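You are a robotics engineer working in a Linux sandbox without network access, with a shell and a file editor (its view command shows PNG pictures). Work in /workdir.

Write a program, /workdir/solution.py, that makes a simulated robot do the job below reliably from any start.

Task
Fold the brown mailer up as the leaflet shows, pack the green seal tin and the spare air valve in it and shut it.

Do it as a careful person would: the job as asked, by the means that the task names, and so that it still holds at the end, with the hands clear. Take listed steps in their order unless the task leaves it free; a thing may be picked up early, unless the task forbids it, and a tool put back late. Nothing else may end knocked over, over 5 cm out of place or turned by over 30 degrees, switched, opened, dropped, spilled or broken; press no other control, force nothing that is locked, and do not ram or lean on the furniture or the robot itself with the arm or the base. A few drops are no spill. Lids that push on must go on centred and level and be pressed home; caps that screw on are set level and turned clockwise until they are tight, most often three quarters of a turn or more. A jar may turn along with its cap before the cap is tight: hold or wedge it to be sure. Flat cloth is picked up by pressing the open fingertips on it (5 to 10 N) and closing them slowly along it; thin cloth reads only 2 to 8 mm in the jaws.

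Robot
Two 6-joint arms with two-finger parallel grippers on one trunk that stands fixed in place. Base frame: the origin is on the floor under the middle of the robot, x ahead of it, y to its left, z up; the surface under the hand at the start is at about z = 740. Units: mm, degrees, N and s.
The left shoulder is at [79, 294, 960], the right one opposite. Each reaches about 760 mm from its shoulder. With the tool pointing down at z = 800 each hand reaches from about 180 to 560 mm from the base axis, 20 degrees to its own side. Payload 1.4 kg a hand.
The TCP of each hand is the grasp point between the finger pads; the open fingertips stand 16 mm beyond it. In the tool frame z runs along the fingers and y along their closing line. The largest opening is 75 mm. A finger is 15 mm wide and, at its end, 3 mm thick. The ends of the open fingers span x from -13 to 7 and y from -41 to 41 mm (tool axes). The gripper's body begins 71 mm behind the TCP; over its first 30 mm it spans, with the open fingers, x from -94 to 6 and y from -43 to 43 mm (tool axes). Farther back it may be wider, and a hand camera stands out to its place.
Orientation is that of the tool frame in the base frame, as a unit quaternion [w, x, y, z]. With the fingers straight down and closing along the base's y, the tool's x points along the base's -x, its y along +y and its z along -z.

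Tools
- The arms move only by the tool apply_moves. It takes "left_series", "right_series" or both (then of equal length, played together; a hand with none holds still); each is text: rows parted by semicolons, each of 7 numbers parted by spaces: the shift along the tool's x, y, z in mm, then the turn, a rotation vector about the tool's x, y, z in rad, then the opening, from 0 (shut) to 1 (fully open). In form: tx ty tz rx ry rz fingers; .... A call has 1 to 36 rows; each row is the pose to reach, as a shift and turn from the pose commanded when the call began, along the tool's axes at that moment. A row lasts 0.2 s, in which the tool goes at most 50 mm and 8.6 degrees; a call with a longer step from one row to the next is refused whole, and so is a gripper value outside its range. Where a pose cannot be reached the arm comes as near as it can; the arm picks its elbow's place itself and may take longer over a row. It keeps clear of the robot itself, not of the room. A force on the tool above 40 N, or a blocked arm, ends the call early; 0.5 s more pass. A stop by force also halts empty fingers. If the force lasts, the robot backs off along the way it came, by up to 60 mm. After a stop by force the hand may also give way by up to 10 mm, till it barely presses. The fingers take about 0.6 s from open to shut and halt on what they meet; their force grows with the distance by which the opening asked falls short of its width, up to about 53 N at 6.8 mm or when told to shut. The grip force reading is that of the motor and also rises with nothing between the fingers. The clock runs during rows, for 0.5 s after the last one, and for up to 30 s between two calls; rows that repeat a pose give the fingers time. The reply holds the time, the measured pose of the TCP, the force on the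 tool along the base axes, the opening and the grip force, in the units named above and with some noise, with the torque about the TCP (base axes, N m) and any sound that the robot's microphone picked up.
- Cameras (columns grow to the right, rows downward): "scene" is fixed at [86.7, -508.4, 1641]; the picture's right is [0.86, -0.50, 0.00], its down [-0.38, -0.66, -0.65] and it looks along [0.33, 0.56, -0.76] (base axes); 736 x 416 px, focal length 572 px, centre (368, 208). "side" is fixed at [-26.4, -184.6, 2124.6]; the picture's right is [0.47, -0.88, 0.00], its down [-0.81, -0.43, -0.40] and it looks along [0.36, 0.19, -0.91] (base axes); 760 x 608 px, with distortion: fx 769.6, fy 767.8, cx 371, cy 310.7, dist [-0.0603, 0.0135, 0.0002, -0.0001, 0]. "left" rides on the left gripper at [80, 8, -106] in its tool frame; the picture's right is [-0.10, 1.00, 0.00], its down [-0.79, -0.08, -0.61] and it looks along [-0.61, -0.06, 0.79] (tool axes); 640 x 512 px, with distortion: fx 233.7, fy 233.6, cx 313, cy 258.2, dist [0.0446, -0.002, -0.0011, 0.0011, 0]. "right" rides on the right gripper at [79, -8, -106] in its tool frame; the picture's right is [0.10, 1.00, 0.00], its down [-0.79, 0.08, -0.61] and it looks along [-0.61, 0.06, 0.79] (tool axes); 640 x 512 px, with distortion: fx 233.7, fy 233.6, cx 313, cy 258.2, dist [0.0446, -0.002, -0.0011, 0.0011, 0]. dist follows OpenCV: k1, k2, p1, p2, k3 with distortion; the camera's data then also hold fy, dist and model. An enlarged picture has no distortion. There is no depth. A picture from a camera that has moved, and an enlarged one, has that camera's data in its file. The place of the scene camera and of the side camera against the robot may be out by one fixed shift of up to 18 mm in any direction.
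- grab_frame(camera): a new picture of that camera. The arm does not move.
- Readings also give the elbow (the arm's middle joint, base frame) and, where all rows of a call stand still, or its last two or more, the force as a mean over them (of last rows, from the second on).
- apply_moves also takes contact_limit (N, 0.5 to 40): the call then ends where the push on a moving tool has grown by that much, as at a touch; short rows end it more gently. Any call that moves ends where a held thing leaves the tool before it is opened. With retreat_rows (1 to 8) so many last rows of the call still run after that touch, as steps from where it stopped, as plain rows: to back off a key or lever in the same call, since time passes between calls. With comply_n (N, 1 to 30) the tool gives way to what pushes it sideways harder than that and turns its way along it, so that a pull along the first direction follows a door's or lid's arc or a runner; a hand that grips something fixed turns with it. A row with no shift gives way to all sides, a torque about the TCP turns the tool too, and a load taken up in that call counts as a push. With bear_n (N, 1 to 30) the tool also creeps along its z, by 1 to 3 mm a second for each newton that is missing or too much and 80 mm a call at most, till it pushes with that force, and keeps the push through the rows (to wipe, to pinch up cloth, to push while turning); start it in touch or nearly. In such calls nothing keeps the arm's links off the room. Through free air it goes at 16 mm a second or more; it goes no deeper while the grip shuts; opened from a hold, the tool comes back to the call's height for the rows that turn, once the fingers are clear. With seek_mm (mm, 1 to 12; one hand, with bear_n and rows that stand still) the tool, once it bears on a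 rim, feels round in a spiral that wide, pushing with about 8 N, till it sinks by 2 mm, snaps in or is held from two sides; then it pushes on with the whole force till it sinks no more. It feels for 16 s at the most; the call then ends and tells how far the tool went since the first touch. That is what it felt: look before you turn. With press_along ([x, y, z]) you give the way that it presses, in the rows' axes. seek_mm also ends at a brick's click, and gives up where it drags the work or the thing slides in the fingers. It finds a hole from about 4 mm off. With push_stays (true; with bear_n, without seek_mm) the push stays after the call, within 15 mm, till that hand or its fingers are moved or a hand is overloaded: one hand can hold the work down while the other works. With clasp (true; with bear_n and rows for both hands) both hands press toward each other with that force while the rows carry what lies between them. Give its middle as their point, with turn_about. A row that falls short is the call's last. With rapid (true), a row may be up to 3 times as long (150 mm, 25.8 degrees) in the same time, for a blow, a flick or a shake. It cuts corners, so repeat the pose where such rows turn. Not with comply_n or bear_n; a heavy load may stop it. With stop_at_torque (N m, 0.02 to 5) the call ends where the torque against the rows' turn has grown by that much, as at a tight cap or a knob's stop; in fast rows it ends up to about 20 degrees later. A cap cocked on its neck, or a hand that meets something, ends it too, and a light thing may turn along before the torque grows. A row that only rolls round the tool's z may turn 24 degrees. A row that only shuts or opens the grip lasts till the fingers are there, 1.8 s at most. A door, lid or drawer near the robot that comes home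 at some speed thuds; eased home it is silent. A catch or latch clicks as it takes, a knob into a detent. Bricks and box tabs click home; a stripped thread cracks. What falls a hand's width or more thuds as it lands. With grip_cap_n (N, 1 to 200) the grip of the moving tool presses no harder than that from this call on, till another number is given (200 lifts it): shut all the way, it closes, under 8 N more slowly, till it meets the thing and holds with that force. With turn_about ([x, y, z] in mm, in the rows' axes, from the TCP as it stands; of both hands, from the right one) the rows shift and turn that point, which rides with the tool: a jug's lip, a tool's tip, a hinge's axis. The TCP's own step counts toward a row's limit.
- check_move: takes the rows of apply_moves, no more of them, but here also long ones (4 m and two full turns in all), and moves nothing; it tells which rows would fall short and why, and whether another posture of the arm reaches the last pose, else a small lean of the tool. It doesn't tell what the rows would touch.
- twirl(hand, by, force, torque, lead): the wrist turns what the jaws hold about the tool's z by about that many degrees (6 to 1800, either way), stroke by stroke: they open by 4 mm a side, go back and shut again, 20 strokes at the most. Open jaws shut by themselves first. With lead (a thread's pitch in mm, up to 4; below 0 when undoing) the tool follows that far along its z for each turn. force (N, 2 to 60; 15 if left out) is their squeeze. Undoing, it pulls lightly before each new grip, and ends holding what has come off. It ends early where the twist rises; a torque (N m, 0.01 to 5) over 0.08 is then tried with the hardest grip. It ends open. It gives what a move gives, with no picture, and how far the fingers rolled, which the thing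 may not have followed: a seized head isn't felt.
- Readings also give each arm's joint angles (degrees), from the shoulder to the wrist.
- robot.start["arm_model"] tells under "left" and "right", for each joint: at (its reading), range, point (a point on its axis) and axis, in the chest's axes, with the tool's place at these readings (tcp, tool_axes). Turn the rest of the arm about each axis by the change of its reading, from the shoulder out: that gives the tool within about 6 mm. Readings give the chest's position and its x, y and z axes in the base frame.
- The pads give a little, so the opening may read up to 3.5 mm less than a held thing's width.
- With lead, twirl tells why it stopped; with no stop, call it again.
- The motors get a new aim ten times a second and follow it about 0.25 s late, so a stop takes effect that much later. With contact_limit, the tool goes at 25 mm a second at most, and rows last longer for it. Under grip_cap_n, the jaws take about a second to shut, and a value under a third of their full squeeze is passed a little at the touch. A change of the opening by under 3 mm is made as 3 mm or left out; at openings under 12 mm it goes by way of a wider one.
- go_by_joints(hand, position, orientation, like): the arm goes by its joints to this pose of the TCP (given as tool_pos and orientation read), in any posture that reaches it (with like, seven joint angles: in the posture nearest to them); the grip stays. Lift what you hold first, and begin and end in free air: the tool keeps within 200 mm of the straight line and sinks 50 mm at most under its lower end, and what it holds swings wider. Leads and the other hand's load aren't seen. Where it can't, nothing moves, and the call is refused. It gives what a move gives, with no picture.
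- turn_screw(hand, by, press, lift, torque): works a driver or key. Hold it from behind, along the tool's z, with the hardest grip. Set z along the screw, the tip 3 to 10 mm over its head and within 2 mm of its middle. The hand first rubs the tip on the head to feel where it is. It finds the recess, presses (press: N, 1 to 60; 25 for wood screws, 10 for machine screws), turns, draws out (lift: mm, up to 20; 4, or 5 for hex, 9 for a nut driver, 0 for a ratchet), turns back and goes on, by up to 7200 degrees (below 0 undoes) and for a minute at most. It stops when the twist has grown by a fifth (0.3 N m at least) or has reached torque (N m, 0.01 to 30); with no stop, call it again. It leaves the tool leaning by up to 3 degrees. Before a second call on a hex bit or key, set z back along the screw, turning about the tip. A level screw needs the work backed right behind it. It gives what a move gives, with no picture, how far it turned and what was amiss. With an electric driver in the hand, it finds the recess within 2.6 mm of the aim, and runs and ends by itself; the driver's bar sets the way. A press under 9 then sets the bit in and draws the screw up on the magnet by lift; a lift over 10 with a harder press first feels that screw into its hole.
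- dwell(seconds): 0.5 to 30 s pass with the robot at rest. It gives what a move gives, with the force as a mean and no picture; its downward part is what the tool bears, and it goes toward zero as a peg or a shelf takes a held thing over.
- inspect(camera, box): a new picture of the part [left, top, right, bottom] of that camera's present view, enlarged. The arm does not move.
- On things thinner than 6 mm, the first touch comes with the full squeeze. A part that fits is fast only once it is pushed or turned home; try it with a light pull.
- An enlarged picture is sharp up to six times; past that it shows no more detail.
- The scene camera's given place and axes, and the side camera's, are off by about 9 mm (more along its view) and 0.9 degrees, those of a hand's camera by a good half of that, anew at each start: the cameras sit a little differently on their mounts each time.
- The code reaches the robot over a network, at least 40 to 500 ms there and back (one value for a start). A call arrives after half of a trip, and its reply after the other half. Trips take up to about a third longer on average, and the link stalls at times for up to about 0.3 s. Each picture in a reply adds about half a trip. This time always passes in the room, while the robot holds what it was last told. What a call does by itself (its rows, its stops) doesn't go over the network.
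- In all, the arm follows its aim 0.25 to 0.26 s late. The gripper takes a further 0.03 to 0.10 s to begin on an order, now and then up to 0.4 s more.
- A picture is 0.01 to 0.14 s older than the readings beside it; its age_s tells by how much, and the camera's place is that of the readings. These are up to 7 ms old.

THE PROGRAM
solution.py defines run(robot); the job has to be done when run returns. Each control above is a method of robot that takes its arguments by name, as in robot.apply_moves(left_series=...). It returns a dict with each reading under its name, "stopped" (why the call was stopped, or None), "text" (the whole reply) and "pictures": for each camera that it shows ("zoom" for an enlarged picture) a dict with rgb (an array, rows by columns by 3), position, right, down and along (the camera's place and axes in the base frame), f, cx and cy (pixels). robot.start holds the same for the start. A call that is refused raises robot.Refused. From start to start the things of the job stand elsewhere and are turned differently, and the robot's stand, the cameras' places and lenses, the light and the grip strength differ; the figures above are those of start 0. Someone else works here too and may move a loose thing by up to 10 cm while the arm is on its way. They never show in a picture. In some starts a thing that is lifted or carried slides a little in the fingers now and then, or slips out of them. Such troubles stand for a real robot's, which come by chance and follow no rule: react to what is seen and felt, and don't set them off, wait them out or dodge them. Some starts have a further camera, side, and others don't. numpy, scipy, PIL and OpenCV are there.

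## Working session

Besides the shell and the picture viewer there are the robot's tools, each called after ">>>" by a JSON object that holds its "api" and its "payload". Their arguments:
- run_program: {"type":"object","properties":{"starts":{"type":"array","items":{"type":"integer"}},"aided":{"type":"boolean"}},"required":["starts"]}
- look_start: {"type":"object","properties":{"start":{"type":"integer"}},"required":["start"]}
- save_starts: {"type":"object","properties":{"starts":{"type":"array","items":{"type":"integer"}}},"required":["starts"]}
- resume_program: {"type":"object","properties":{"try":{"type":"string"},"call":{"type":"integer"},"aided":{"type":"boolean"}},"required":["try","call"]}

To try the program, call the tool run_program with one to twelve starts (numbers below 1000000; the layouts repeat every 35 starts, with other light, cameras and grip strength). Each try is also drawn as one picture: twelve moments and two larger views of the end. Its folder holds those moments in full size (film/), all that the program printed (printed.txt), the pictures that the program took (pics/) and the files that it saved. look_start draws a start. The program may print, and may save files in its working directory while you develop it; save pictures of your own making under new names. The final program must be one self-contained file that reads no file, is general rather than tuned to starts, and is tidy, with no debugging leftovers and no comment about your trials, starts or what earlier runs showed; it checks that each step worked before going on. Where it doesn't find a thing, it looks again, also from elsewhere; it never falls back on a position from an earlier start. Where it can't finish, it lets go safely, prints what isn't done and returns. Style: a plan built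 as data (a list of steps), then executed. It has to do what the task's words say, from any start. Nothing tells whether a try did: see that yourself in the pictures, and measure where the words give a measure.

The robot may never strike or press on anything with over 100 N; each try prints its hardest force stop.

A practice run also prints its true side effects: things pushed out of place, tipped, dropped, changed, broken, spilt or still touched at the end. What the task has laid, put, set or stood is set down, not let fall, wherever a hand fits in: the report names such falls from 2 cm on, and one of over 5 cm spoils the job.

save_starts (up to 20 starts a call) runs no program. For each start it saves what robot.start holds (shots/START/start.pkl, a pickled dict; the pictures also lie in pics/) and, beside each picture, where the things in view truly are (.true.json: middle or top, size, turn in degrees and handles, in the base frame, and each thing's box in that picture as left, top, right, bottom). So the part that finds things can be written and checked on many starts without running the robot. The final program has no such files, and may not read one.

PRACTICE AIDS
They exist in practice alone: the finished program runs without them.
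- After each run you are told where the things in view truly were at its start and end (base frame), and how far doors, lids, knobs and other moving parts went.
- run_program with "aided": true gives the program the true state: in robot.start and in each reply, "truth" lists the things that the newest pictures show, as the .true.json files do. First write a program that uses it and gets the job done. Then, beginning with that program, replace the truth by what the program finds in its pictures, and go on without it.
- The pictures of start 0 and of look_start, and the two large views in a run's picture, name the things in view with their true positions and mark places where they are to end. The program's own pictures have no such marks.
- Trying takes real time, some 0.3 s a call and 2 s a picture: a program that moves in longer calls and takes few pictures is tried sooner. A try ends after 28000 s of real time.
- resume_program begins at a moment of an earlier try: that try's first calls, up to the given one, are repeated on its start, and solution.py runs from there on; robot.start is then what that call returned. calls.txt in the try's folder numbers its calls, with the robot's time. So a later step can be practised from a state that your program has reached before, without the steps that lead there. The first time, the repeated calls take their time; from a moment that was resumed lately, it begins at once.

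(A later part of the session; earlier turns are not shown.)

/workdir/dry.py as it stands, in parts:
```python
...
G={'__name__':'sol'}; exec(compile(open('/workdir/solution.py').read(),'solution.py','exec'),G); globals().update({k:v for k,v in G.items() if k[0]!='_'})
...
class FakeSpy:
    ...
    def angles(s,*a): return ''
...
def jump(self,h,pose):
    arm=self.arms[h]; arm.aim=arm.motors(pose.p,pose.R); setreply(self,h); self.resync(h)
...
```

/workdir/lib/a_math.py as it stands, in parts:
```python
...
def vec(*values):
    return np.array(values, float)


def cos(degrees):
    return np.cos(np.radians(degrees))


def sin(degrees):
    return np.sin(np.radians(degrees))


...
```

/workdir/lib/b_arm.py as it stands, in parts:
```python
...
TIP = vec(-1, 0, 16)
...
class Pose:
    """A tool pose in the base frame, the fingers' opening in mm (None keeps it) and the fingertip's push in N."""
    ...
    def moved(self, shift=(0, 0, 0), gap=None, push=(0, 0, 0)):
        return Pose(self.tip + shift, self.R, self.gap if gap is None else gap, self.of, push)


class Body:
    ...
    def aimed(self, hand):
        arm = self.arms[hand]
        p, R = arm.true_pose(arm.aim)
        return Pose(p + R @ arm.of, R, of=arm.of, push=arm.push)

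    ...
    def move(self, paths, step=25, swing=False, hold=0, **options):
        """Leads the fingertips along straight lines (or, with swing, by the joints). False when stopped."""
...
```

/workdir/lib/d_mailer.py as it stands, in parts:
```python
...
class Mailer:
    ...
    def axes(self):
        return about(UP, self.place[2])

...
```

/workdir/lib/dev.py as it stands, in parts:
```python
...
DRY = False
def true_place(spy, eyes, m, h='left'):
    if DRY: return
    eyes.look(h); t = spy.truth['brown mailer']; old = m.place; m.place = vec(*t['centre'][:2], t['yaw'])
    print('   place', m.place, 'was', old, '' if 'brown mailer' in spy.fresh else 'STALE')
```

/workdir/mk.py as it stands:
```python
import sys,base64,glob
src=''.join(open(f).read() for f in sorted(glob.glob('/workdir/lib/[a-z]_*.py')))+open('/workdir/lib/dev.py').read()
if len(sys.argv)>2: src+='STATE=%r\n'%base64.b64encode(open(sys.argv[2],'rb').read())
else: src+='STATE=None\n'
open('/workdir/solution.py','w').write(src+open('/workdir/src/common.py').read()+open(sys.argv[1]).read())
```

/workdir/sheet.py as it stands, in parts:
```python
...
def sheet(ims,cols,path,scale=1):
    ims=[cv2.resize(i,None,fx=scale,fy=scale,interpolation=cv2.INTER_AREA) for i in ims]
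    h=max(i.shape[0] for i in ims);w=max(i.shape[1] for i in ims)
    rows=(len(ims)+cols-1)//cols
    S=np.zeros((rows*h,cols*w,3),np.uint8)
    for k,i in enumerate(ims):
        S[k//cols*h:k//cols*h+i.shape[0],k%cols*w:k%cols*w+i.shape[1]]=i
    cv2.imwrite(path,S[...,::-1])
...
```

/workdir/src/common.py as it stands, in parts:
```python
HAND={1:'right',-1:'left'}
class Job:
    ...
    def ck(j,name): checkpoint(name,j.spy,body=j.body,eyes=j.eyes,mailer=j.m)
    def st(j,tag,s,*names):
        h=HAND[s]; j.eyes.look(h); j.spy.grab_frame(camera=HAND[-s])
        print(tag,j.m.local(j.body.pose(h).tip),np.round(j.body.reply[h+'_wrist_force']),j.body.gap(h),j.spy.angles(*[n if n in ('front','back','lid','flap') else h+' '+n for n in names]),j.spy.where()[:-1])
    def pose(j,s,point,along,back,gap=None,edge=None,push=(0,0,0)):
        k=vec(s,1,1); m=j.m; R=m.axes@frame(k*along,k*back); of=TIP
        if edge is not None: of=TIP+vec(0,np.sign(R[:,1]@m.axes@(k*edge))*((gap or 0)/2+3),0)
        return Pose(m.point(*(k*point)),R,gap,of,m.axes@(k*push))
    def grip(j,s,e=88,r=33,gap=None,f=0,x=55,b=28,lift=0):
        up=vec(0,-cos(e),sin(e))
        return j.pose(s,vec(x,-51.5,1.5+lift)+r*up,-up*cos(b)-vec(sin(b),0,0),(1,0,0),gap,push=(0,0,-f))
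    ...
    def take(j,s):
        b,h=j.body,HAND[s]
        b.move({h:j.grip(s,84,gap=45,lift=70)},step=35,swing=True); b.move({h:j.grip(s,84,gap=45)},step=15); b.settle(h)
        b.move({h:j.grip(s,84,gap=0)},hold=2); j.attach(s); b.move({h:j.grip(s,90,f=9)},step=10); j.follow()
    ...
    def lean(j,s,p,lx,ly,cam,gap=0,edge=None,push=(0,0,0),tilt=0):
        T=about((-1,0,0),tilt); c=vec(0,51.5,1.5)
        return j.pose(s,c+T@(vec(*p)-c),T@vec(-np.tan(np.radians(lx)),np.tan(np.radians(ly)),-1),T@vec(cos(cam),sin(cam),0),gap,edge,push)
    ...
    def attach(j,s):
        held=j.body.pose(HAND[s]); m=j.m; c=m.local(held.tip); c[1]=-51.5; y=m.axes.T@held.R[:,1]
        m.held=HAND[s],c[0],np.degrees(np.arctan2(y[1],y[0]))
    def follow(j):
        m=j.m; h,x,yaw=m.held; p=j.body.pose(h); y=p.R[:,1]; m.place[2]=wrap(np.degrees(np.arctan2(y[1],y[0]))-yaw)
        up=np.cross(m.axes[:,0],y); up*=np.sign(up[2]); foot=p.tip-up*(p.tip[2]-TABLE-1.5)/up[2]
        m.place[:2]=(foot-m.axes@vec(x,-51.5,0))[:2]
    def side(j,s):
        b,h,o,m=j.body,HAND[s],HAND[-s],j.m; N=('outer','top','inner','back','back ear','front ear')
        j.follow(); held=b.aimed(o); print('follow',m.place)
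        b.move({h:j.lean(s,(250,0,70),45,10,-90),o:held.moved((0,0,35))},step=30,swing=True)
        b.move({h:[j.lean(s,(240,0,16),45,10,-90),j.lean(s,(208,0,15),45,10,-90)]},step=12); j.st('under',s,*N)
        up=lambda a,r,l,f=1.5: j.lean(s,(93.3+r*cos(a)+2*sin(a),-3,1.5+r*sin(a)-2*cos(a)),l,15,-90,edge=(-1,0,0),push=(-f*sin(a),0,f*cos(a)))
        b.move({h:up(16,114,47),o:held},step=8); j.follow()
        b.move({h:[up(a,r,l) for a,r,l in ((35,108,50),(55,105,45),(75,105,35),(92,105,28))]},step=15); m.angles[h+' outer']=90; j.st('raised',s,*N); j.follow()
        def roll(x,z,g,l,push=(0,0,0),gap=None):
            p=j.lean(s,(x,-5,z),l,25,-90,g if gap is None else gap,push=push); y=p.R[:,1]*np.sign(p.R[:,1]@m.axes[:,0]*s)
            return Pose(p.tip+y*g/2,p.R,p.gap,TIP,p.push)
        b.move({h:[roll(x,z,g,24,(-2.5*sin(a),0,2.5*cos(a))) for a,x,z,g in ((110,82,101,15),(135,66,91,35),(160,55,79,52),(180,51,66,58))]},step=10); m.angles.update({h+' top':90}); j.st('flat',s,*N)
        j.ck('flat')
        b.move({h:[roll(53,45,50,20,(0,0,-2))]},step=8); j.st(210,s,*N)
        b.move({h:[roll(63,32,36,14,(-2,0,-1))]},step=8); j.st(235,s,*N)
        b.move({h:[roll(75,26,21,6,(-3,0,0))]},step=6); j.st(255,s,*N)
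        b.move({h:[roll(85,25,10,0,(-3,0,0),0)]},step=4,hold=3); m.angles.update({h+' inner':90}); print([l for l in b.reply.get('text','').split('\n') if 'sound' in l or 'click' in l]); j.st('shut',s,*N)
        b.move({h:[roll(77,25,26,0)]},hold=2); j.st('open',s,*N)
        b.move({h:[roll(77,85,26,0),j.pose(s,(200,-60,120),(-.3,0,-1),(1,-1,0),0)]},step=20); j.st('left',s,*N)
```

>>> {"api": "resume_program", "payload": {"try": "044_start17", "call": 88, "aided": true}}

```text
start 17: the program ran to its end; ended at 304 s after 81 calls; force stops 0; side effects: parcel front is still touched; picture: runs/045_start17/film.png
truly, at the start (base frame, mm): brown mailer middle [478.0, 32.0, 741.0], turned -171.0 degrees; green seal tin middle [373.0, 213.0, 748.0], turned -3.0 degrees; brown mailer inside top [479.0, 28.0, 743.0], turned -171.0 degrees; spare air valve middle [382.0, -257.0, 749.0], turned 108.0 degrees; brown mailer right front ear middle [355.0, 95.0, 741.0], turned to -0.0 degrees (shut 90.0, open 0.0); brown mailer right lid wing middle [400.0, -144.0, 741.0], turned to 0.0 degrees (shut 90.0, open 0.0); brown mailer right back ear middle [379.0, -64.0, 741.0], turned to 0.0 degrees (shut 90.0, open 0.0); brown mailer front wall middle [466.0, 113.0, 741.0], turned to 0.0 degrees (shut 90.0, open 0.0); brown mailer right inner wall middle [290.0, 3.0, 741.0], turned to -0.0 degrees (shut 90.0, open 0.0); brown mailer right wall top middle [322.0, 8.0, 741.0], turned to -0.0 degrees (shut 90.0, open 0.0); brown mailer right outer wall middle [356.0, 13.0, 741.0], turned to -0.0 degrees (shut 90.0, open 0.0); brown mailer lid middle [503.0, -128.0, 741.0], turned to -0.0 degrees (shut 90.0, open 0.0); brown mailer back wall middle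 [491.0, -49.0, 741.0], turned to -0.0 degrees (shut 90.0, open 0.0); brown mailer tuck flap middle [515.0, -204.0, 741.0], turned to -0.0 degrees (shut 90.0, open 0.0); brown mailer left front ear middle [577.0, 129.0, 741.0], turned to -0.0 degrees (shut 90.0, open 0.0); brown mailer left outer wall middle [601.0, 51.0, 741.0], turned to -0.0 degrees (shut 90.0, open 0.0)
truly, at the end (base frame, mm): brown mailer middle [445.0, -23.0, 742.0], turned -91.0 degrees; green seal tin middle [373.0, 213.0, 748.0], turned -3.0 degrees; brown mailer inside top [449.0, -23.0, 743.0], turned -91.0 degrees; spare air valve middle [384.0, -261.0, 749.0], turned 104.0 degrees; brown mailer left front ear middle [419.0, 71.0, 770.0], turned to 80.9 degrees (shut 90.0, open 0.0); brown mailer front wall middle [394.0, -22.0, 772.0], turned to 91.3 degrees (shut 90.0, open 0.0); brown mailer left outer wall middle [448.0, 101.0, 742.0], turned to 0.2 degrees (shut 90.0, open 0.0); brown mailer left wall top middle [449.0, 134.0, 742.0], turned to 0.1 degrees (shut 90.0, open 0.0); brown mailer left back ear middle [506.0, 87.0, 770.0], turned to 14.7 degrees (shut 90.0, open 0.0); brown mailer back wall middle [509.0, -25.0, 770.0], turned to 66.1 degrees (shut 90.0, open 0.0); brown mailer right inner wall middle [441.0, -211.0, 758.0], turned to -1.3 degrees (shut 90.0, open 0.0); brown mailer left inner wall middle [449.0, 167.0, 742.0], turned to 0.0 degrees (shut 90.0, open 0.0); brown mailer right wall top middle [442.0, -181.0, 744.0], turned to 24.2 degrees (shut 90.0, open 0.0); brown mailer right front ear middle [415.0, -117.0, 770.0], turned to 79.8 degrees (shut 90.0, open 0.0); brown mailer left lid wing middle [544.0, 79.0, 843.0], turned to 1.2 degrees (shut 90.0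, open 0.0); brown mailer lid middle [542.0, -25.0, 843.0], turned to -0.4 degrees (shut 90.0, open 0.0)
truly, parts that move: brown mailer right front ear turns from 90 (shut) to 0 (open) degrees: -0 at the start, -1.1 to 137.8 on the way, 79.8 at the end; brown mailer right lid wing turns from 90 (shut) to 0 (open) degrees: 0 at the start, 0 to 0.2 on the way, 0.2 at the end; brown mailer right back ear turns from 90 (shut) to 0 (open) degrees: 0 at the start, 0 to 131.1 on the way, 76 at the end; brown mailer front wall turns from 90 (shut) to 0 (open) degrees: 0 at the start, 0 to 91.3 on the way, 91.3 at the end; brown mailer right inner wall turns from 90 (shut) to 0 (open) degrees: -0 at the start, -1.3 to 6.2 on the way, -1.3 at the end; brown mailer right wall top turns from 90 (shut) to 0 (open) degrees: -0 at the start, -0 to 24.2 on the way, 24.2 at the end; brown mailer right outer wall turns from 90 (shut) to 0 (open) degrees: -0 at the start, -0 to 9.4 on the way, 1.3 at the end; brown mailer lid turns from 90 (shut) to 0 (open) degrees: -0 at the start, -0.4 to -0 on the way, -0.4 at the end
fe [-67.6 -25.9  34.7] [ 7. -0. -2.] 0.0 LFE=139 front=89 [449.0, -31.0, 742.0] -90.
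fe rest [-136.4    5.1   71.1] [-1. -2. -4.] 0.0 LFE=81 front=89 back=60 [449.0, -31.0, 742.0] -90.
behind [-125.8   98.6   30.2] [ 9.  0. -3.] 0.0 LBE=0 back=60 [449.0, -31.0, 742.0] -90.
be [-61.2  38.2  44.4] [-5.  3.  3.] 0.0 LBE=15 back=70 LFE=81 [449.0, -31.0, 742.0] -90.
be rest [-199.3  -56.5  119.4] [-6.  1. -1.] 0.0 LBE=15? back=70 LFE=81 [450.0, -31.0, 742.0] -90.
   place [451. -32. -91.] was [445.  -30.7 -90. ] 
   place [454. -32. -91.] was [452.  -31.6 -90.6] 
fe [ 68.6 -29.6  32.2] [ 7. -1. -4.] 0.0 RFE=137 front=89 [454.0, -32.0, 741.0] -91.
fe rest [137.6   1.7  69.3] [-6.  1.  1.] 0.0 RFE=80 front=90 back=70 [453.0, -32.0, 741.0] -92.
behind [126.9  85.9  30.2] [11. -2. -3.] 0.0 RBE=0 back=70 [453.0, -32.0, 741.0] -92.
be [64.3 33.3 36.9] [-4. -2.  3.] 0.0 RBE=131 back=66 RFE=80 [450.0, -29.0, 741.0] -91.
be rest [201.2 -59.9 120.2] [-6. -0.  0.] 0.0 RBE=131? back=66 RFE=80 [450.0, -29.0, 741.0] -91.
CHECKPOINT ears call 140
follow [446.  -29.3 -90.8]
under [210.   -2.4  13.7] [ 6. -6. -4.] 0.0 RO=3 RT=1 RI=1 back=66 RBE=76 RFE=80 [448.0, -23.0, 763.0] -91.
raised [ 88.6  -5.7 108.6] [ 1. -0. -3.] 0.0 RO=1 RT=24 RI=-1 back=66 RBE=76 RFE=80 [445.0, -23.0, 742.0] -91.
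flat [ 83.9 -12.   45.5] [-0. -0.  3.] 58.0 RO=1 RT=24 RI=-1 back=66 RBE=76 RFE=80 [445.0, -23.0, 742.0] -91.
CHECKPOINT flat call 151
210 [80.5 -8.8 31. ] [-6. -3.  2.] 50.0 RO=1 RT=24 RI=-1 back=66 RBE=76 RFE=80 [445.0, -23.0, 742.0] -91.
235 [77.6 -7.  26.7] [-5. -2.  2.] 35.8 RO=1 RT=24 RI=-1 back=66 RBE=76 RFE=82 [445.0, -23.0, 742.0] -91.
255 [77.1 -4.4 26.6] [-5. -4.  2.] 20.8 RO=1 RT=24 RI=-1 back=66 RBE=76 RFE=92 [445.0, -23.0, 742.0] -91.
[]
shut [87.7 -3.5 26.1] [-4. -4.  4.] 2.0 RO=1 RT=24 RI=-1 back=66 RBE=76 RFE=91 [445.0, -23.0, 741.0] -91.
open [92.2 -6.7 23.3] [-3. -2.  3.] 26.0 RO=1 RT=24 RI=-1 back=66 RBE=76 RFE=80 [445.0, -23.0, 742.0] -91.
left [201.  -60.4 119.4] [-7.  0.  0.] 0.0 RO=1? RT=24 RI=-1 back=66 RBE=76? RFE=80 [445.0, -23.0, 742.0] -91.
```

```bash
cd /workdir && ls runs/045_start17 runs/045_start17/pics | head -80
```

```text
runs/045_start17:
calls.txt
ck_ears.pkl
ck_flat.pkl
film
film.png
pics
printed.txt
solution.py

runs/045_start17/pics:
115_left.json
115_left.png
120_left.json
120_left.png
121_right.json
121_right.png
124_left.json
124_left.png
125_right.json
125_right.png
128_left.json
128_left.png
129_right.json
129_right.png
133_left.json
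133_left.png
134_right.json
134_right.png
137_left.json
137_left.png
139_right.json
139_right.png
143_left.json
143_left.png
153_right.json
153_right.png
157_right.json
157_right.png
158_left.json
158_left.png
161_right.json
161_right.png
162_left.json
162_left.png
165_right.json
165_right.png
166_left.json
166_left.png
169_right.json
169_right.png
171_left.json
171_left.png
174_right.json
174_right.png
175_left.json
175_left.png
179_right.json
179_right.png
180_left.json
180_left.png
183_right.json
183_right.png
184_left.json
184_left.png
186_right.json
186_right.png
187_left.json
187_left.png
189_right.json
189_right.png
190_left.json
190_left.png
192_right.json
192_right.png
193_left.json
193_left.png
196_right.json
196_right.png
197_left.json
```

View /workdir/runs/045_start17/film.png

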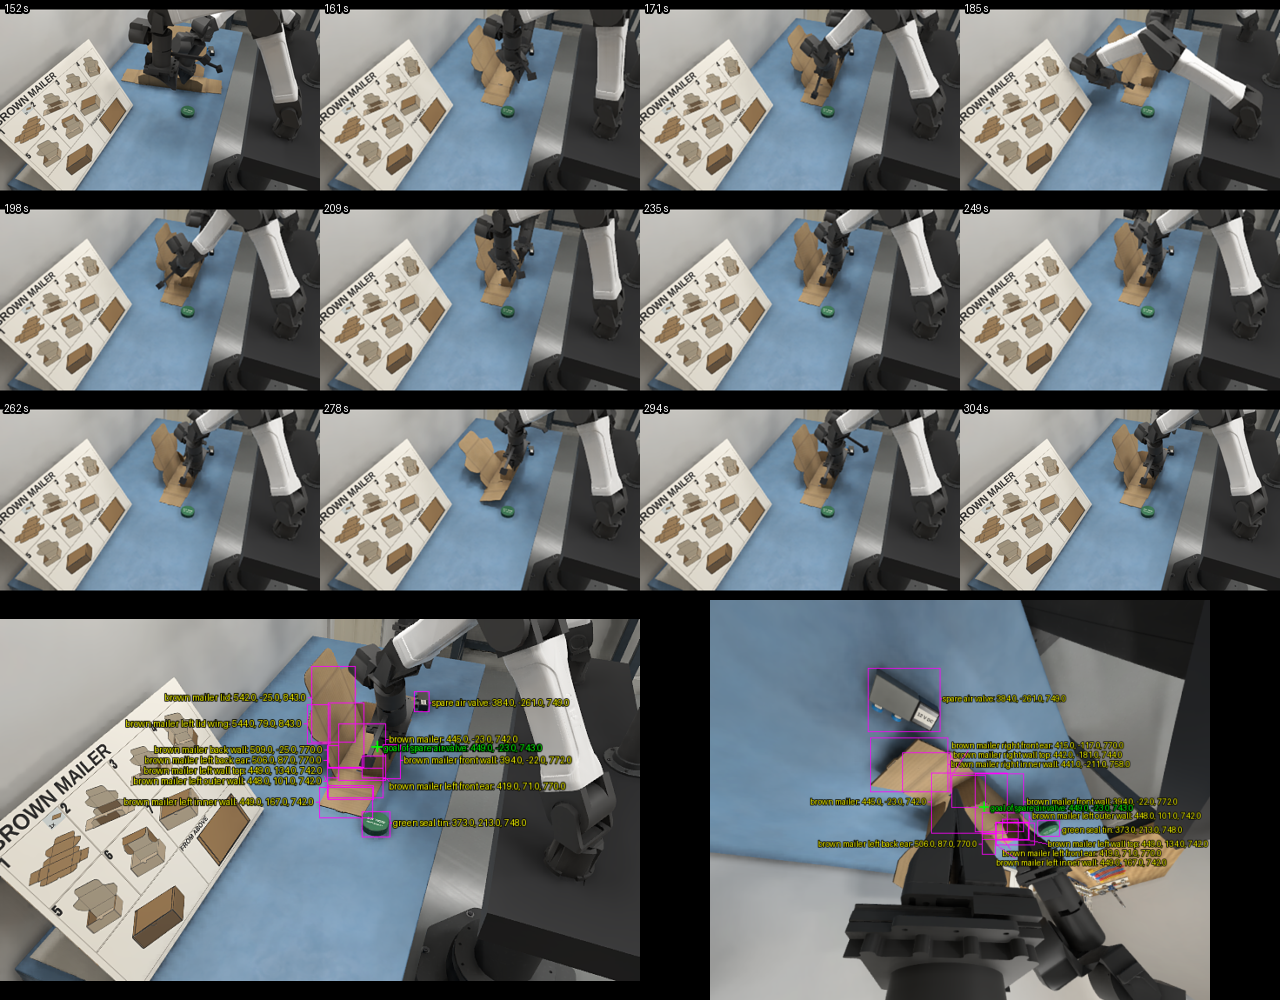

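```bash
cd /workdir && cat dry.py && python3 - <<'E'
import re
s=open('src/common.py').read()
s=s.replace("def grip(j,s,e=88,r=33,gap=None,f=0,x=55,b=28,lift=0):","def grip(j,s,e=88,r=33,gap=None,f=0,x=12,b=42,lift=0):")
i=s.index("    def side(j,s):")
s=s[:i]+'''    def erect(j,s):
        b,h,m=j.body,HAND[s],j.m; j.follow()
        at=lambda x,y,f=0: j.lean(s,(x,y,36),52,5,-90,push=(0,-f,0))
        b.move({h:at(190,30)},step=35,swing=True)
        b.move({h:[at(180,100),at(78,100)]},step=20); b.move({h:[at(78,70,2),at(78,48,5)]},step=8); m.angles['back']=100; j.st('erect',s,'back','back ear','lid','wing')
        m.angles['back']=84; b.move({h:[at(78,85),at(180,85),at(200,20)]},step=20); j.st('erected',s,'back','back ear','lid','wing')
    def side(j,s):
        b,h,o,m=j.body,HAND[s],HAND[-s],j.m; N=('outer','top','inner','back','back ear','front ear','front')
        j.follow(); held=b.aimed(o); Y=-18
        def O(x,z,l,g=0,push=(0,0,0),ly=10):
            p=j.lean(s,(x,Y,z),l,ly,-90,g,push=push); y=p.R[:,1]*np.sign(p.R[:,1]@m.axes[:,0]*s)
            return Pose(p.tip-y*g/2,p.R,p.gap,TIP,p.push)
        b.move({h:O(250,70,52),o:held.moved((0,0,45))},step=30,swing=True)
        b.move({h:[O(240,14,52),O(205,13,52)]},step=12); j.st('under',s,*N)
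        b.move({h:[O(140,13,52,push=(-1.5,0,0))]},step=10); m.angles[h+' top']=45; j.st('deep',s,*N)
        up=lambda a,r,l,f=3: O(93.3+r*cos(a)+3*sin(a),1.5+r*sin(a)-3*cos(a),l,push=(-f*sin(a),0,f*cos(a)))
        b.move({h:up(22,48,52,1),o:held},step=8); j.st('down',s,*N); j.follow()
        b.move({h:[up(a,r,l) for a,r,l in ((40,46,52),(60,46,52),(80,48,50),(92,50,48))]},step=10); m.angles[h+' outer']=90; j.st('raised',s,*N); j.follow()
        P=(-3,0,0)
        b.move({h:[O(100,52,45,20,P,14),O(97,52,40,50,P,20)]},step=3,hold=2); m.angles[h+' top']=45;j.st('over',s,*N)
        b.move({h:[O(97,48,24,52,P,25)]},step=8); m.angles.update({h+' top':80}); j.st('flat',s,*N)
        j.ck('flat')
        b.move({h:[O(97,28,20,48,(-2,0,-2),25)]},step=6); j.st(210,s,*N)
        b.move({h:[O(97,24,14,35,(-2,0,-2),25)]},step=4); j.st(235,s,*N)
        b.move({h:[O(96,24,6,21,(-1,0,-2),25)]},step=4); j.st(255,s,*N)
        b.move({h:[O(90,24,0,0,(0,0,-2),25)]},step=4,hold=3); m.angles.update({h+' inner':90,h+' top':90}); print([l for l in b.reply.get('text','').split('\\n') if 'sound' in l or 'click' in l]); j.st('shut',s,*N)
        b.move({h:[O(103,25,0,26,ly=25)]},hold=2); j.st('open',s,*N)
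        b.move({h:[O(103,85,0,26,ly=25),j.pose(s,(200,-60,120),(-.3,0,-1),(1,-1,0),0)]},step=20); j.st('left',s,*N)
'''
open('src/common.py','w').write(s)
E
cat > src/x13.py <<'E'
def run(robot):
    j=Job(robot); b,m=j.body,j.m
    if DRY:
        m.angles.update({'back':66,'front':88,'right front ear':80,'right back ear':80,'left front ear':80}); b.jump('left',j.grip(-1,x=55,b=28)); j.attach(-1)
    j.follow(); h='left'; G=lambda **k: j.grip(-1,84,x=55,b=28,**k)
    b.move({h:G()},step=10); b.move({h:[G(gap=30)]},hold=1); b.move({h:[G(gap=30,lift=60)]},step=25)
    true_place(j.spy,j.eyes,m); j.take(-1); true_place(j.spy,j.eyes,m,'right'); j.attach(-1)
    j.erect(1); j.ck('ready'); j.side(1)
E
python3 mk.py src/x13.py runs/045_start17/ck_ears.pkl && python3 dry.py 445 -25 -90
```

```text
# development: plays solution.py kinematically and reports tight clearances.  usage: dry.py [x y yaw]
import sys,pickle,inspect
from clear import *
G={'__name__':'sol'}; exec(compile(open('/workdir/solution.py').read(),'solution.py','exec'),G); globals().update({k:v for k,v in G.items() if k[0]!='_'})
place=[float(v) for v in sys.argv[1:4]] or [410,-30,-90]
class Fake:
    start=pickle.load(open('/workdir/shots/5/start.pkl','rb')); Refused=Exception
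class FakeSpy:
    truth={'brown mailer':None}; calls=0; fresh=set(); clock=0
    def angles(s,*a): return ''
    def where(s): return ''
    def now(s,n): return 0
    def __getattr__(s,n): return lambda **k: BODY.reply
def setreply(b,h):
    arm=b.arms[h]; p,R=arm.forward(arm.aim); x,y,z,w=Rotation.from_matrix(R).as_quat()
    b.reply[h+'_tool_pos']=p; b.reply[h+'_orientation']=[w,x,y,z]; b.reply[h+'_finger_gap']=75*arm.opening; b.reply['stopped']=None
def flatcloud(arm,q,opening):
    c=cloud(arm,*arm.true_pose(q),5*round(15*opening)); return np.concatenate(list(c.values())),np.concatenate([[k]*len(v) for k,v in c.items()])
from plan import PC
TREE={n:cKDTree(v) for n,v in PC.items()}
def panel_gap(P,skip=()):
    best=(1e9,None,None)
    for name,(R,p) in M.frames().items():
        if name is None or name in skip: continue
        L=(P-p)@R; d=TREE[name].query(L,distance_upper_bound=30)[0]-1.5; i=d.argmin()
        if d[i]<best[0]: best=(d[i],name,i)
    return best
def play(self,sent,options):
    n=len(next(iter(sent.values()))); worst={}
    def note(k,v,lim,txt):
        if v<lim and v<worst.get(k,(1e9,))[0]: worst[k]=(v,txt)
    still={h:flatcloud(a,a.aim,a.opening) for h,a in self.arms.items() if h not in sent}
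    for i in sorted(set(range(n-1,-1,-2))):
        C=dict(still)
        for h,row in sent.items():
            _,op,q,lead,push=row[i]; C[h]=P,K=flatcloud(self.arms[h],q,op)
            sl=np.minimum(q-JOINT_LOW,JOINT_HIGH-q); note(h[0]+'J',sl.min(),3,f'J{sl.argmin()+1} row {i}/{n}')
            m=K!='finger'; j=P[m,2].argmin(); note(h[0]+'table',P[m,2][j]-TABLE,12,K[m][j]); note(h[0]+'tipz',P[~m,2].min()-TABLE,-3,'')
            low=(P[:,2]<930)&(K!='fore')
            if low.any(): note(h[0]+'trunk',P[low,0].min()-150,15,'')
            if i==n-1:
                d,name,j=panel_gap(P[m]); note(h[0]+'panel',d,6,f'{K[m][j]}-{name}')
            if M.angles['back']>45 and M.angles['lid']<10:
                d,name,j=panel_gap(P,[k for k in PANELS if k not in ('lid','flap','left wing','right wing')]); note(h[0]+'lid',d,8,f'{K[j]}-{name} row {i}')
        d,j=cKDTree(C['left'][0]).query(C['right'][0],distance_upper_bound=60); k=d.argmin()
        if d[k]<60: note('hands',d[k],25,f"{C['left'][1][j[k]]}-{C['right'][1][k]} row {i}/{n}")
    for h,row in sent.items():
        arm=self.arms[h]; arm.command,arm.opening,arm.aim,arm.lead,arm.push=row[-1]; setreply(self,h)
    ROWS[0]+=n+3
    if worst:
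        fr=[f for f in inspect.stack() if f.filename=='solution.py' and f.function not in ('move','settle')]
        print('  DRY',fr[0].function,fr[0].lineno,'; '.join(f'{k} {v:.0f} {t}' for k,(v,t) in worst.items()))
    return True
ROWS=[0]
Body.play=play; Body.rows=G['_rows']; Eyes.look=lambda s,h:None
def jump(self,h,pose):
    arm=self.arms[h]; arm.aim=arm.motors(pose.p,pose.R); setreply(self,h); self.resync(h)
Body.jump=jump
def begin(robot):
    global BODY,M
    BODY=b=Body(robot); b.reply=dict(b.reply); b.robot=FakeSpy(); M=Mailer(*place)
    for h,s in (('left',1),('right',-1)): b.arms[h].opening=0; b.jump(h,Pose(vec(320,s*330,880),DOWNW(),0))
    return b.robot,b,Eyes(b),M
G['begin']=begin; G['checkpoint']=lambda *a,**k:None; G['print']=lambda *a,**k:None; G['DRY']=True
G['run'](Fake()); print('dry time',ROWS[0]*0.2)
  DRY erect 704 rlid -1 finger-right wing row 9; rpanel -0 body-right wing
  DRY erect 704 rlid -1 carriage-right wing row 4; rpanel -0 carriage-right wing
  DRY erect 705 rlid 6 body-right wing row 1
  DRY side 716 rpanel 0 carriage-right inner
  DRY side 717 rlid -1 carriage-right wing row 7; rpanel -1 carriage-right wing
  DRY side 719 rlid -1 finger-right wing row 4; rpanel 4 carriage-right wing
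  DRY side 720 rlid 8 carriage-right wing row 0; hands 25 finger-carriage row 2/3
  DRY side 727 hands 23 finger-carriage row 2/11
dry time 40.6
```

```bash
cd /workdir && sed -i 's/def O(x,z,l,g=0,push=(0,0,0),ly=10):/def O(x,z,l,g=0,push=(0,0,0),ly=28):/; s/O(100,52,45,20,P,14),O(97,52,40,50,P,20)/O(100,52,45,20,P),O(97,52,40,50,P)/; s/Y=-18/Y=-20/' src/common.py && sed -i 's/j.lean(s,(x,y,36),52,5,-90,push/j.lean(s,(x,y,30),58,0,-90,push/' src/common.py && python3 mk.py src/x13.py runs/045_start17/ck_ears.pkl && python3 dry.py 445 -25 -90
```

```text
  DRY erect 704 rJ -6 J3 row 3/10; rpanel -0 carriage-right wing; rlid -0 carriage-right wing row 9
  DRY erect 704 rlid -1 body-right wing row 2; rpanel -1 carriage-right wing
  DRY side 716 rpanel 0 carriage-right inner
  DRY side 720 hands 25 finger-carriage row 2/3
  DRY side 727 hands 23 finger-carriage row 2/11
dry time 40.800000000000004
```

```bash
cd /workdir && sed -i 's/j.lean(s,(x,y,30),58,0,-90,push/j.lean(s,(x,y,30),54,2,-90,push/; s/at(180,100),at(78,100)/at(150,95),at(78,95)/' src/common.py && python3 mk.py src/x13.py runs/045_start17/ck_ears.pkl && python3 dry.py 445 -25 -90
```

```text
  DRY erect 704 rpanel -1 body-right wing; rlid -1 body-right wing row 7
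  DRY erect 704 rlid -1 body-right wing row 2; rpanel -1 carriage-right wing
  DRY side 716 rpanel 0 carriage-right inner
  DRY side 720 hands 25 finger-carriage row 2/3
  DRY side 727 hands 23 finger-carriage row 2/11
dry time 40.2
```

>>> {"api": "resume_program", "payload": {"try": "045_start17", "call": 140, "aided": true}}

```text
start 17: the program ran to its end; ended at 337 s after 56 calls; force stops 1, the hardest at 49 N; side effects: parcel front is still touched; picture: runs/046_start17/film.png
truly, at the start (base frame, mm): brown mailer middle [478.0, 32.0, 741.0], turned -171.0 degrees; green seal tin middle [373.0, 213.0, 748.0], turned -3.0 degrees; brown mailer inside top [479.0, 28.0, 743.0], turned -171.0 degrees; spare air valve middle [382.0, -257.0, 749.0], turned 108.0 degrees; brown mailer right front ear middle [355.0, 95.0, 741.0], turned to -0.0 degrees (shut 90.0, open 0.0); brown mailer right lid wing middle [400.0, -144.0, 741.0], turned to 0.0 degrees (shut 90.0, open 0.0); brown mailer right back ear middle [379.0, -64.0, 741.0], turned to 0.0 degrees (shut 90.0, open 0.0); brown mailer front wall middle [466.0, 113.0, 741.0], turned to 0.0 degrees (shut 90.0, open 0.0); brown mailer right inner wall middle [290.0, 3.0, 741.0], turned to -0.0 degrees (shut 90.0, open 0.0); brown mailer right wall top middle [322.0, 8.0, 741.0], turned to -0.0 degrees (shut 90.0, open 0.0); brown mailer right outer wall middle [356.0, 13.0, 741.0], turned to -0.0 degrees (shut 90.0, open 0.0); brown mailer lid middle [503.0, -128.0, 741.0], turned to -0.0 degrees (shut 90.0, open 0.0); brown mailer back wall middle [491.0, -49.0, 741.0], turned to -0.0 degrees (shut 90.0, open 0.0); brown mailer tuck flap middle [515.0, -204.0, 741.0], turned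 to -0.0 degrees (shut 90.0, open 0.0); brown mailer left front ear middle [577.0, 129.0, 741.0], turned to -0.0 degrees (shut 90.0, open 0.0); brown mailer left outer wall middle [601.0, 51.0, 741.0], turned to -0.0 degrees (shut 90.0, open 0.0)
truly, at the end (base frame, mm): brown mailer middle [468.0, -12.0, 741.0], turned -88.0 degrees; green seal tin middle [373.0, 213.0, 748.0], turned -3.0 degrees; brown mailer inside top [472.0, -11.0, 743.0], turned -88.0 degrees; spare air valve middle [384.0, -261.0, 749.0], turned 104.0 degrees; brown mailer front wall middle [415.0, -13.0, 772.0], turned to 88.3 degrees (shut 90.0, open 0.0); brown mailer left front ear middle [435.0, 81.0, 771.0], turned to 80.8 degrees (shut 90.0, open 0.0); brown mailer right inner wall middle [472.0, -163.0, 820.0], turned to 1.3 degrees (shut 90.0, open 0.0); brown mailer right front ear middle [441.0, -104.0, 771.0], turned to 84.8 degrees (shut 90.0, open 0.0); brown mailer back wall middle [530.0, -10.0, 770.0], turned to 69.8 degrees (shut 90.0, open 0.0); brown mailer left outer wall middle [464.0, 112.0, 742.0], turned to 0.2 degrees (shut 90.0, open 0.0); brown mailer right wall top middle [472.0, -145.0, 792.0], turned to 6.8 degrees (shut 90.0, open 0.0); brown mailer left back ear middle [521.0, 102.0, 771.0], turned to 14.7 degrees (shut 90.0, open 0.0); brown mailer right outer wall middle [471.0, -124.0, 765.0], turned to 50.5 degrees (shut 90.0, open 0.0); brown mailer right back ear middle [512.0, -106.0, 776.0], turned to 76.1 degrees (shut 90.0, open 0.0); brown mailer left wall top middle [463.0, 146.0, 742.0], turned to 0.1 degrees (shut 90.0, open 0.0); brown mailer lid middle [558.0, -9.0, 845.0], turned to -0.9 degrees (shut 90.0, open 0.0)
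truly, parts that move: brown mailer right front ear turns from 90 (shut) to 0 (open) degrees: -0 at the start, -1.1 to 137.8 on the way, 84.8 at the end; brown mailer right lid wing turns from 90 (shut) to 0 (open) degrees: 0 at the start, -9.9 to 0.2 on the way, -1.5 at the end; brown mailer right back ear turns from 90 (shut) to 0 (open) degrees: 0 at the start, 0 to 131.1 on the way, 76.1 at the end; brown mailer front wall turns from 90 (shut) to 0 (open) degrees: 0 at the start, 0 to 91.2 on the way, 88.3 at the end; brown mailer right inner wall turns from 90 (shut) to 0 (open) degrees: -0 at the start, -0.1 to 13 on the way, 1.3 at the end; brown mailer right wall top turns from 90 (shut) to 0 (open) degrees: -0 at the start, -0 to 19.4 on the way, 6.8 at the end; brown mailer right outer wall turns from 90 (shut) to 0 (open) degrees: -0 at the start, -0 to 91.2 on the way, 50.5 at the end; brown mailer lid turns from 90 (shut) to 0 (open) degrees: -0 at the start, -2.3 to -0 on the way, -0.9 at the end
   place [449. -27. -91.] was [446.  -29.3 -90.8] 
   place [457. -30. -91.] was [452.2 -26.5 -91. ] 
erect [81.7 50.3 27. ] [11. -6. -0.] 0.0 back=93 RBE=76 lid=-2 RW=-10 [450.0, -27.0, 741.0] -92.
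erected [199.1  17.5  28.1] [ 8. -3. -4.] 0.0 back=71 RBE=76 lid=-2? RW=-2 [451.0, -26.0, 741.0] -91.
CHECKPOINT ready call 159
under [205.6 -24.2  10.3] [ 3. -2. -4.] 0.0 RO=1 RT=0 RI=-0 back=71 RBE=76 RFE=80 front=64 [448.0, -26.0, 766.0] -91.
deep [141.8 -21.6   9.9] [ 4. -4. -3.] 0.0 RO=15 RT=13 RI=12 back=70 RBE=76 RFE=80 front=71 [448.0, -10.0, 765.0] -89.
down [140.6 -26.7  10.9] [ 4. -2. -6.] 0.0 RO=26 RT=10 RI=9 back=70 RBE=76 RFE=80 front=89 [461.0, -21.0, 741.0] -89.
raised [ 95.1 -25.6  49.2] [ 5. -1. -3.] 0.0 RO=86 RT=1 RI=1 back=70 RBE=88 RFE=89 front=88 [465.0, -20.0, 741.0] -88.
over [104.4 -22.9  49.8] [ -2. -18.  -4.] 48.8 RO=91 RT=2 RI=1 back=70 RBE=92 RFE=112 front=88 [466.0, -17.0, 741.0] -88.
flat [102.1 -20.5  53.3] [ -7. -24.  18.] 50.4 RO=91 RT=3 RI=1 back=70 RBE=93 RFE=118 front=88 [467.0, -11.0, 741.0] -87.
CHECKPOINT flat call 178
   STOP 179 stopped in row 3 (right hand): the force on the tool passed its limit at 49 N (the readings are from after the
210 [106.7 -19.   53.9] [-4. -7.  8.] 51.4 RO=91 RT=3 RI=1 back=70 RBE=92 RFE=105 front=88 [467.0, -11.0, 741.0] -87.
235 [100.1 -20.6  22.4] [ -7. -19.  16.] 34.8 RO=91 RT=9 RI=1 back=70 RBE=92 RFE=114 front=88 [468.0, -10.0, 741.0] -88.
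255 [ 99.1 -20.   22.2] [ -5. -13.  12.] 19.8 RO=91 RT=11 RI=4 back=70 RBE=92 RFE=111 front=88 [469.0, -9.0, 741.0] -88.
[]
shut [ 95.1 -24.1  19.6] [-4. -6.  5.] 0.0 RO=90 RT=19 RI=13 back=70 RBE=90 RFE=94 front=88 [468.0, -10.0, 741.0] -88.
open [109.3 -24.2  22.3] [ -5. -11.   3.] 25.2 RO=91 RT=15 RI=7 back=70 RBE=91 RFE=103 front=88 [468.0, -10.0, 741.0] -88.
left [197.1 -60.4 115.6] [-7. -0. -1.] 0.0 RO=50 RT=7 RI=1 back=70 RBE=76 RFE=85 front=88 [468.0, -12.0, 741.0] -88.
```

```bash
cd /workdir && cat sheet.py; ls runs/046_start17/pics/*.png | xargs -n1 basename | tr '\n' ' '
```

```text
import pickle,numpy as np,cv2,sys
def sheet(ims,cols,path,scale=1):
    ims=[cv2.resize(i,None,fx=scale,fy=scale,interpolation=cv2.INTER_AREA) for i in ims]
    h=max(i.shape[0] for i in ims);w=max(i.shape[1] for i in ims)
    rows=(len(ims)+cols-1)//cols
    S=np.zeros((rows*h,cols*w,3),np.uint8)
    for k,i in enumerate(ims):
        S[k//cols*h:k//cols*h+i.shape[0],k%cols*w:k%cols*w+i.shape[1]]=i
    cv2.imwrite(path,S[...,::-1])
if __name__=='__main__':
  for cam in ['scene','side']:
    for b in range(0,35,12):
        ims=[]
        for s in range(b,min(35,b+12)):
            d=pickle.load(open(f'shots/{s}/start.pkl','rb'))
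            im=d['pictures'][cam]['rgb'].copy()
            cv2.putText(im,str(s),(10,30),0,1,(255,0,0),2)
            ims.append(im)
        sheet(ims,3 if cam=='scene' else 4,f'v/{cam}{b}.png',0.85 if cam=='scene' else 0.65)
176_left.png 181_left.png 188_right.png 193_right.png 194_left.png 196_right.png 197_left.png 200_right.png 201_left.png 203_right.png 204_left.png 206_right.png 208_left.png 210_right.png 211_left.png 213_right.png 214_left.png 216_right.png 217_left.png 219_right.png 220_left.png 222_right.png 223_left.png 226_right.png 227_left.png 229_right.png 230_left.png 232_right.png 233_left.png 235_right.png 236_left.png 
```

```bash
cd /workdir && cat > sh.py <<'E'
# usage: sh.py run cols scale name1 name2 ...
import sys,cv2,glob
from sheet import sheet
run,cols,scale=sys.argv[1],int(sys.argv[2]),float(sys.argv[3]); ims=[]
run=glob.glob(f'runs/{run}*')[0]
for n in sys.argv[4:]:
    f=sorted(glob.glob(f'{run}/pics/{n}*.png')+glob.glob(f'{run}/{n}*.png'))[0]; im=cv2.imread(f)[...,::-1].copy(); cv2.putText(im,n,(8,28),0,.9,(255,0,0),2); ims.append(im)
sheet(ims,cols,'v/s.png',scale)
E
python3 sh.py 046 3 0.75 193 196 206 210 213 216
```

```text
(no output)
```

View /workdir/v/s.png

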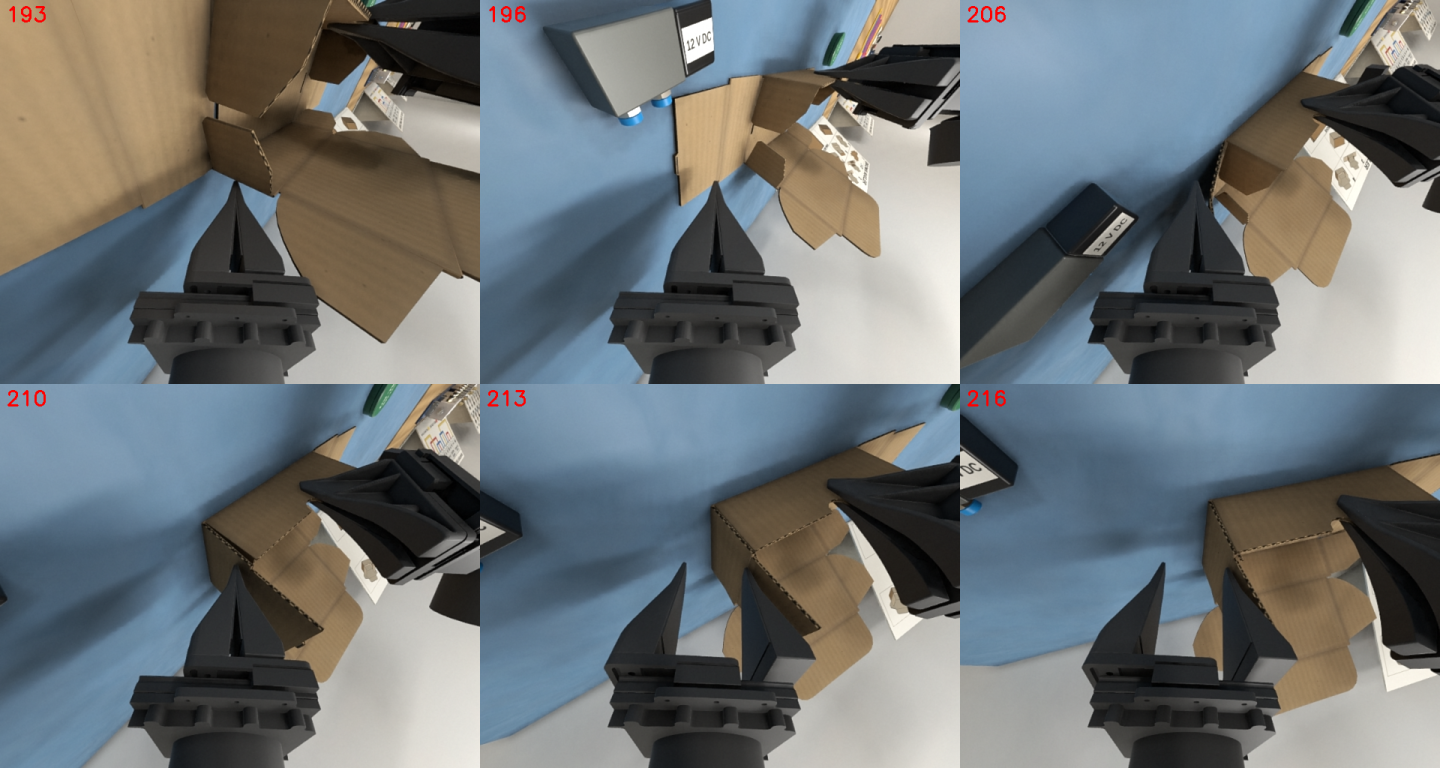

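```bash
cd /workdir && python3 - <<'E'
s=open('src/common.py').read()
i=s.index("    def side(j,s):")
s=s[:i]+'''    def side(j,s):
        b,h,o,m=j.body,HAND[s],HAND[-s],j.m; N=('outer','top','inner','back','back ear','front ear','front')
        j.follow(); held=b.aimed(o); Y=-14
        def I(x,z,l,g=0,push=(0,0,0),ly=28):
            p=j.lean(s,(x,Y,z),l,ly,-90,g,push=push); y=p.R[:,1]*np.sign(p.R[:,1]@m.axes[:,0]*s)
            return Pose(p.tip+y*g/2,p.R,p.gap,TIP,p.push)
        def st(t): j.follow(); j.st(t,s,*N); print('      ',m.place)
        b.move({h:I(250,70,52),o:held.moved((0,0,45))},step=30,swing=True)
        b.move({h:[I(240,14,52),I(187,13,52)]},step=12)
        up=lambda a,l,g,f=1.5,r=95: I(93.3+r*cos(a)+4*sin(a),1.5+r*sin(a)-4*cos(a),l,g,push=(-f*sin(a),0,f*cos(a)))
        b.move({h:up(15,52,0,1),o:held},step=8); st('down')
        b.move({h:[up(30,52,0),up(50,52,10),up(70,50,25),up(88,48,40)]},step=12); m.angles[h+' outer']=90; st('raised')
        def roll(a,l,g,f=3,r=33):
            c=vec(np.interp(a,[0,180],[93.3,86.6]),np.interp(a,[0,90,180],[63,66,63])); n=vec(cos(a),sin(a)); p=c+r*vec(-sin(a),cos(a))+2.5*n
            return I(*p,l,g,(-f*n[0],0,-f*n[1]))
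        b.move({h:[roll(20,46,40),roll(45,42,42),roll(70,32,44),roll(90,24,44)]},step=7); m.angles[h+' top']=90; st('flat'); j.ck('flat')
        b.move({h:[roll(112,20,42),roll(135,14,35,2)]},step=5); st(135)
        b.move({h:[roll(160,6,22,1)]},step=4); st(160)
        b.move({h:[I(88,30,0,0,(0,0,-2))]},step=4,hold=3); m.angles.update({h+' inner':90}); print([l for l in b.reply.get('text','').split('\\n') if 'sound' in l or 'click' in l]); st('shut')
        b.move({h:[I(77,30,0,26)]},hold=2); st('open')
        b.move({h:[I(77,85,0,26),j.pose(s,(200,-60,120),(-.3,0,-1),(1,-1,0),0)]},step=20); st('left')
'''
open('src/common.py','w').write(s)
E
cat > src/x14.py <<'E'
def run(robot):
    j=Job(robot); b,m=j.body,j.m
    if DRY:
        m.angles.update({'back':70,'front':88,'right front ear':80,'right back ear':80,'left front ear':80}); b.jump('left',j.grip(-1)); j.attach(-1)
    j.side(1)
E
python3 mk.py src/x14.py runs/046_start17/ck_ready.pkl && python3 dry.py 445 -25 -90
```

```text
  DRY side 721 rpanel -0 carriage-right inner
  DRY side 726 hands 23 finger-carriage row 2/11
dry time 20.200000000000003
```

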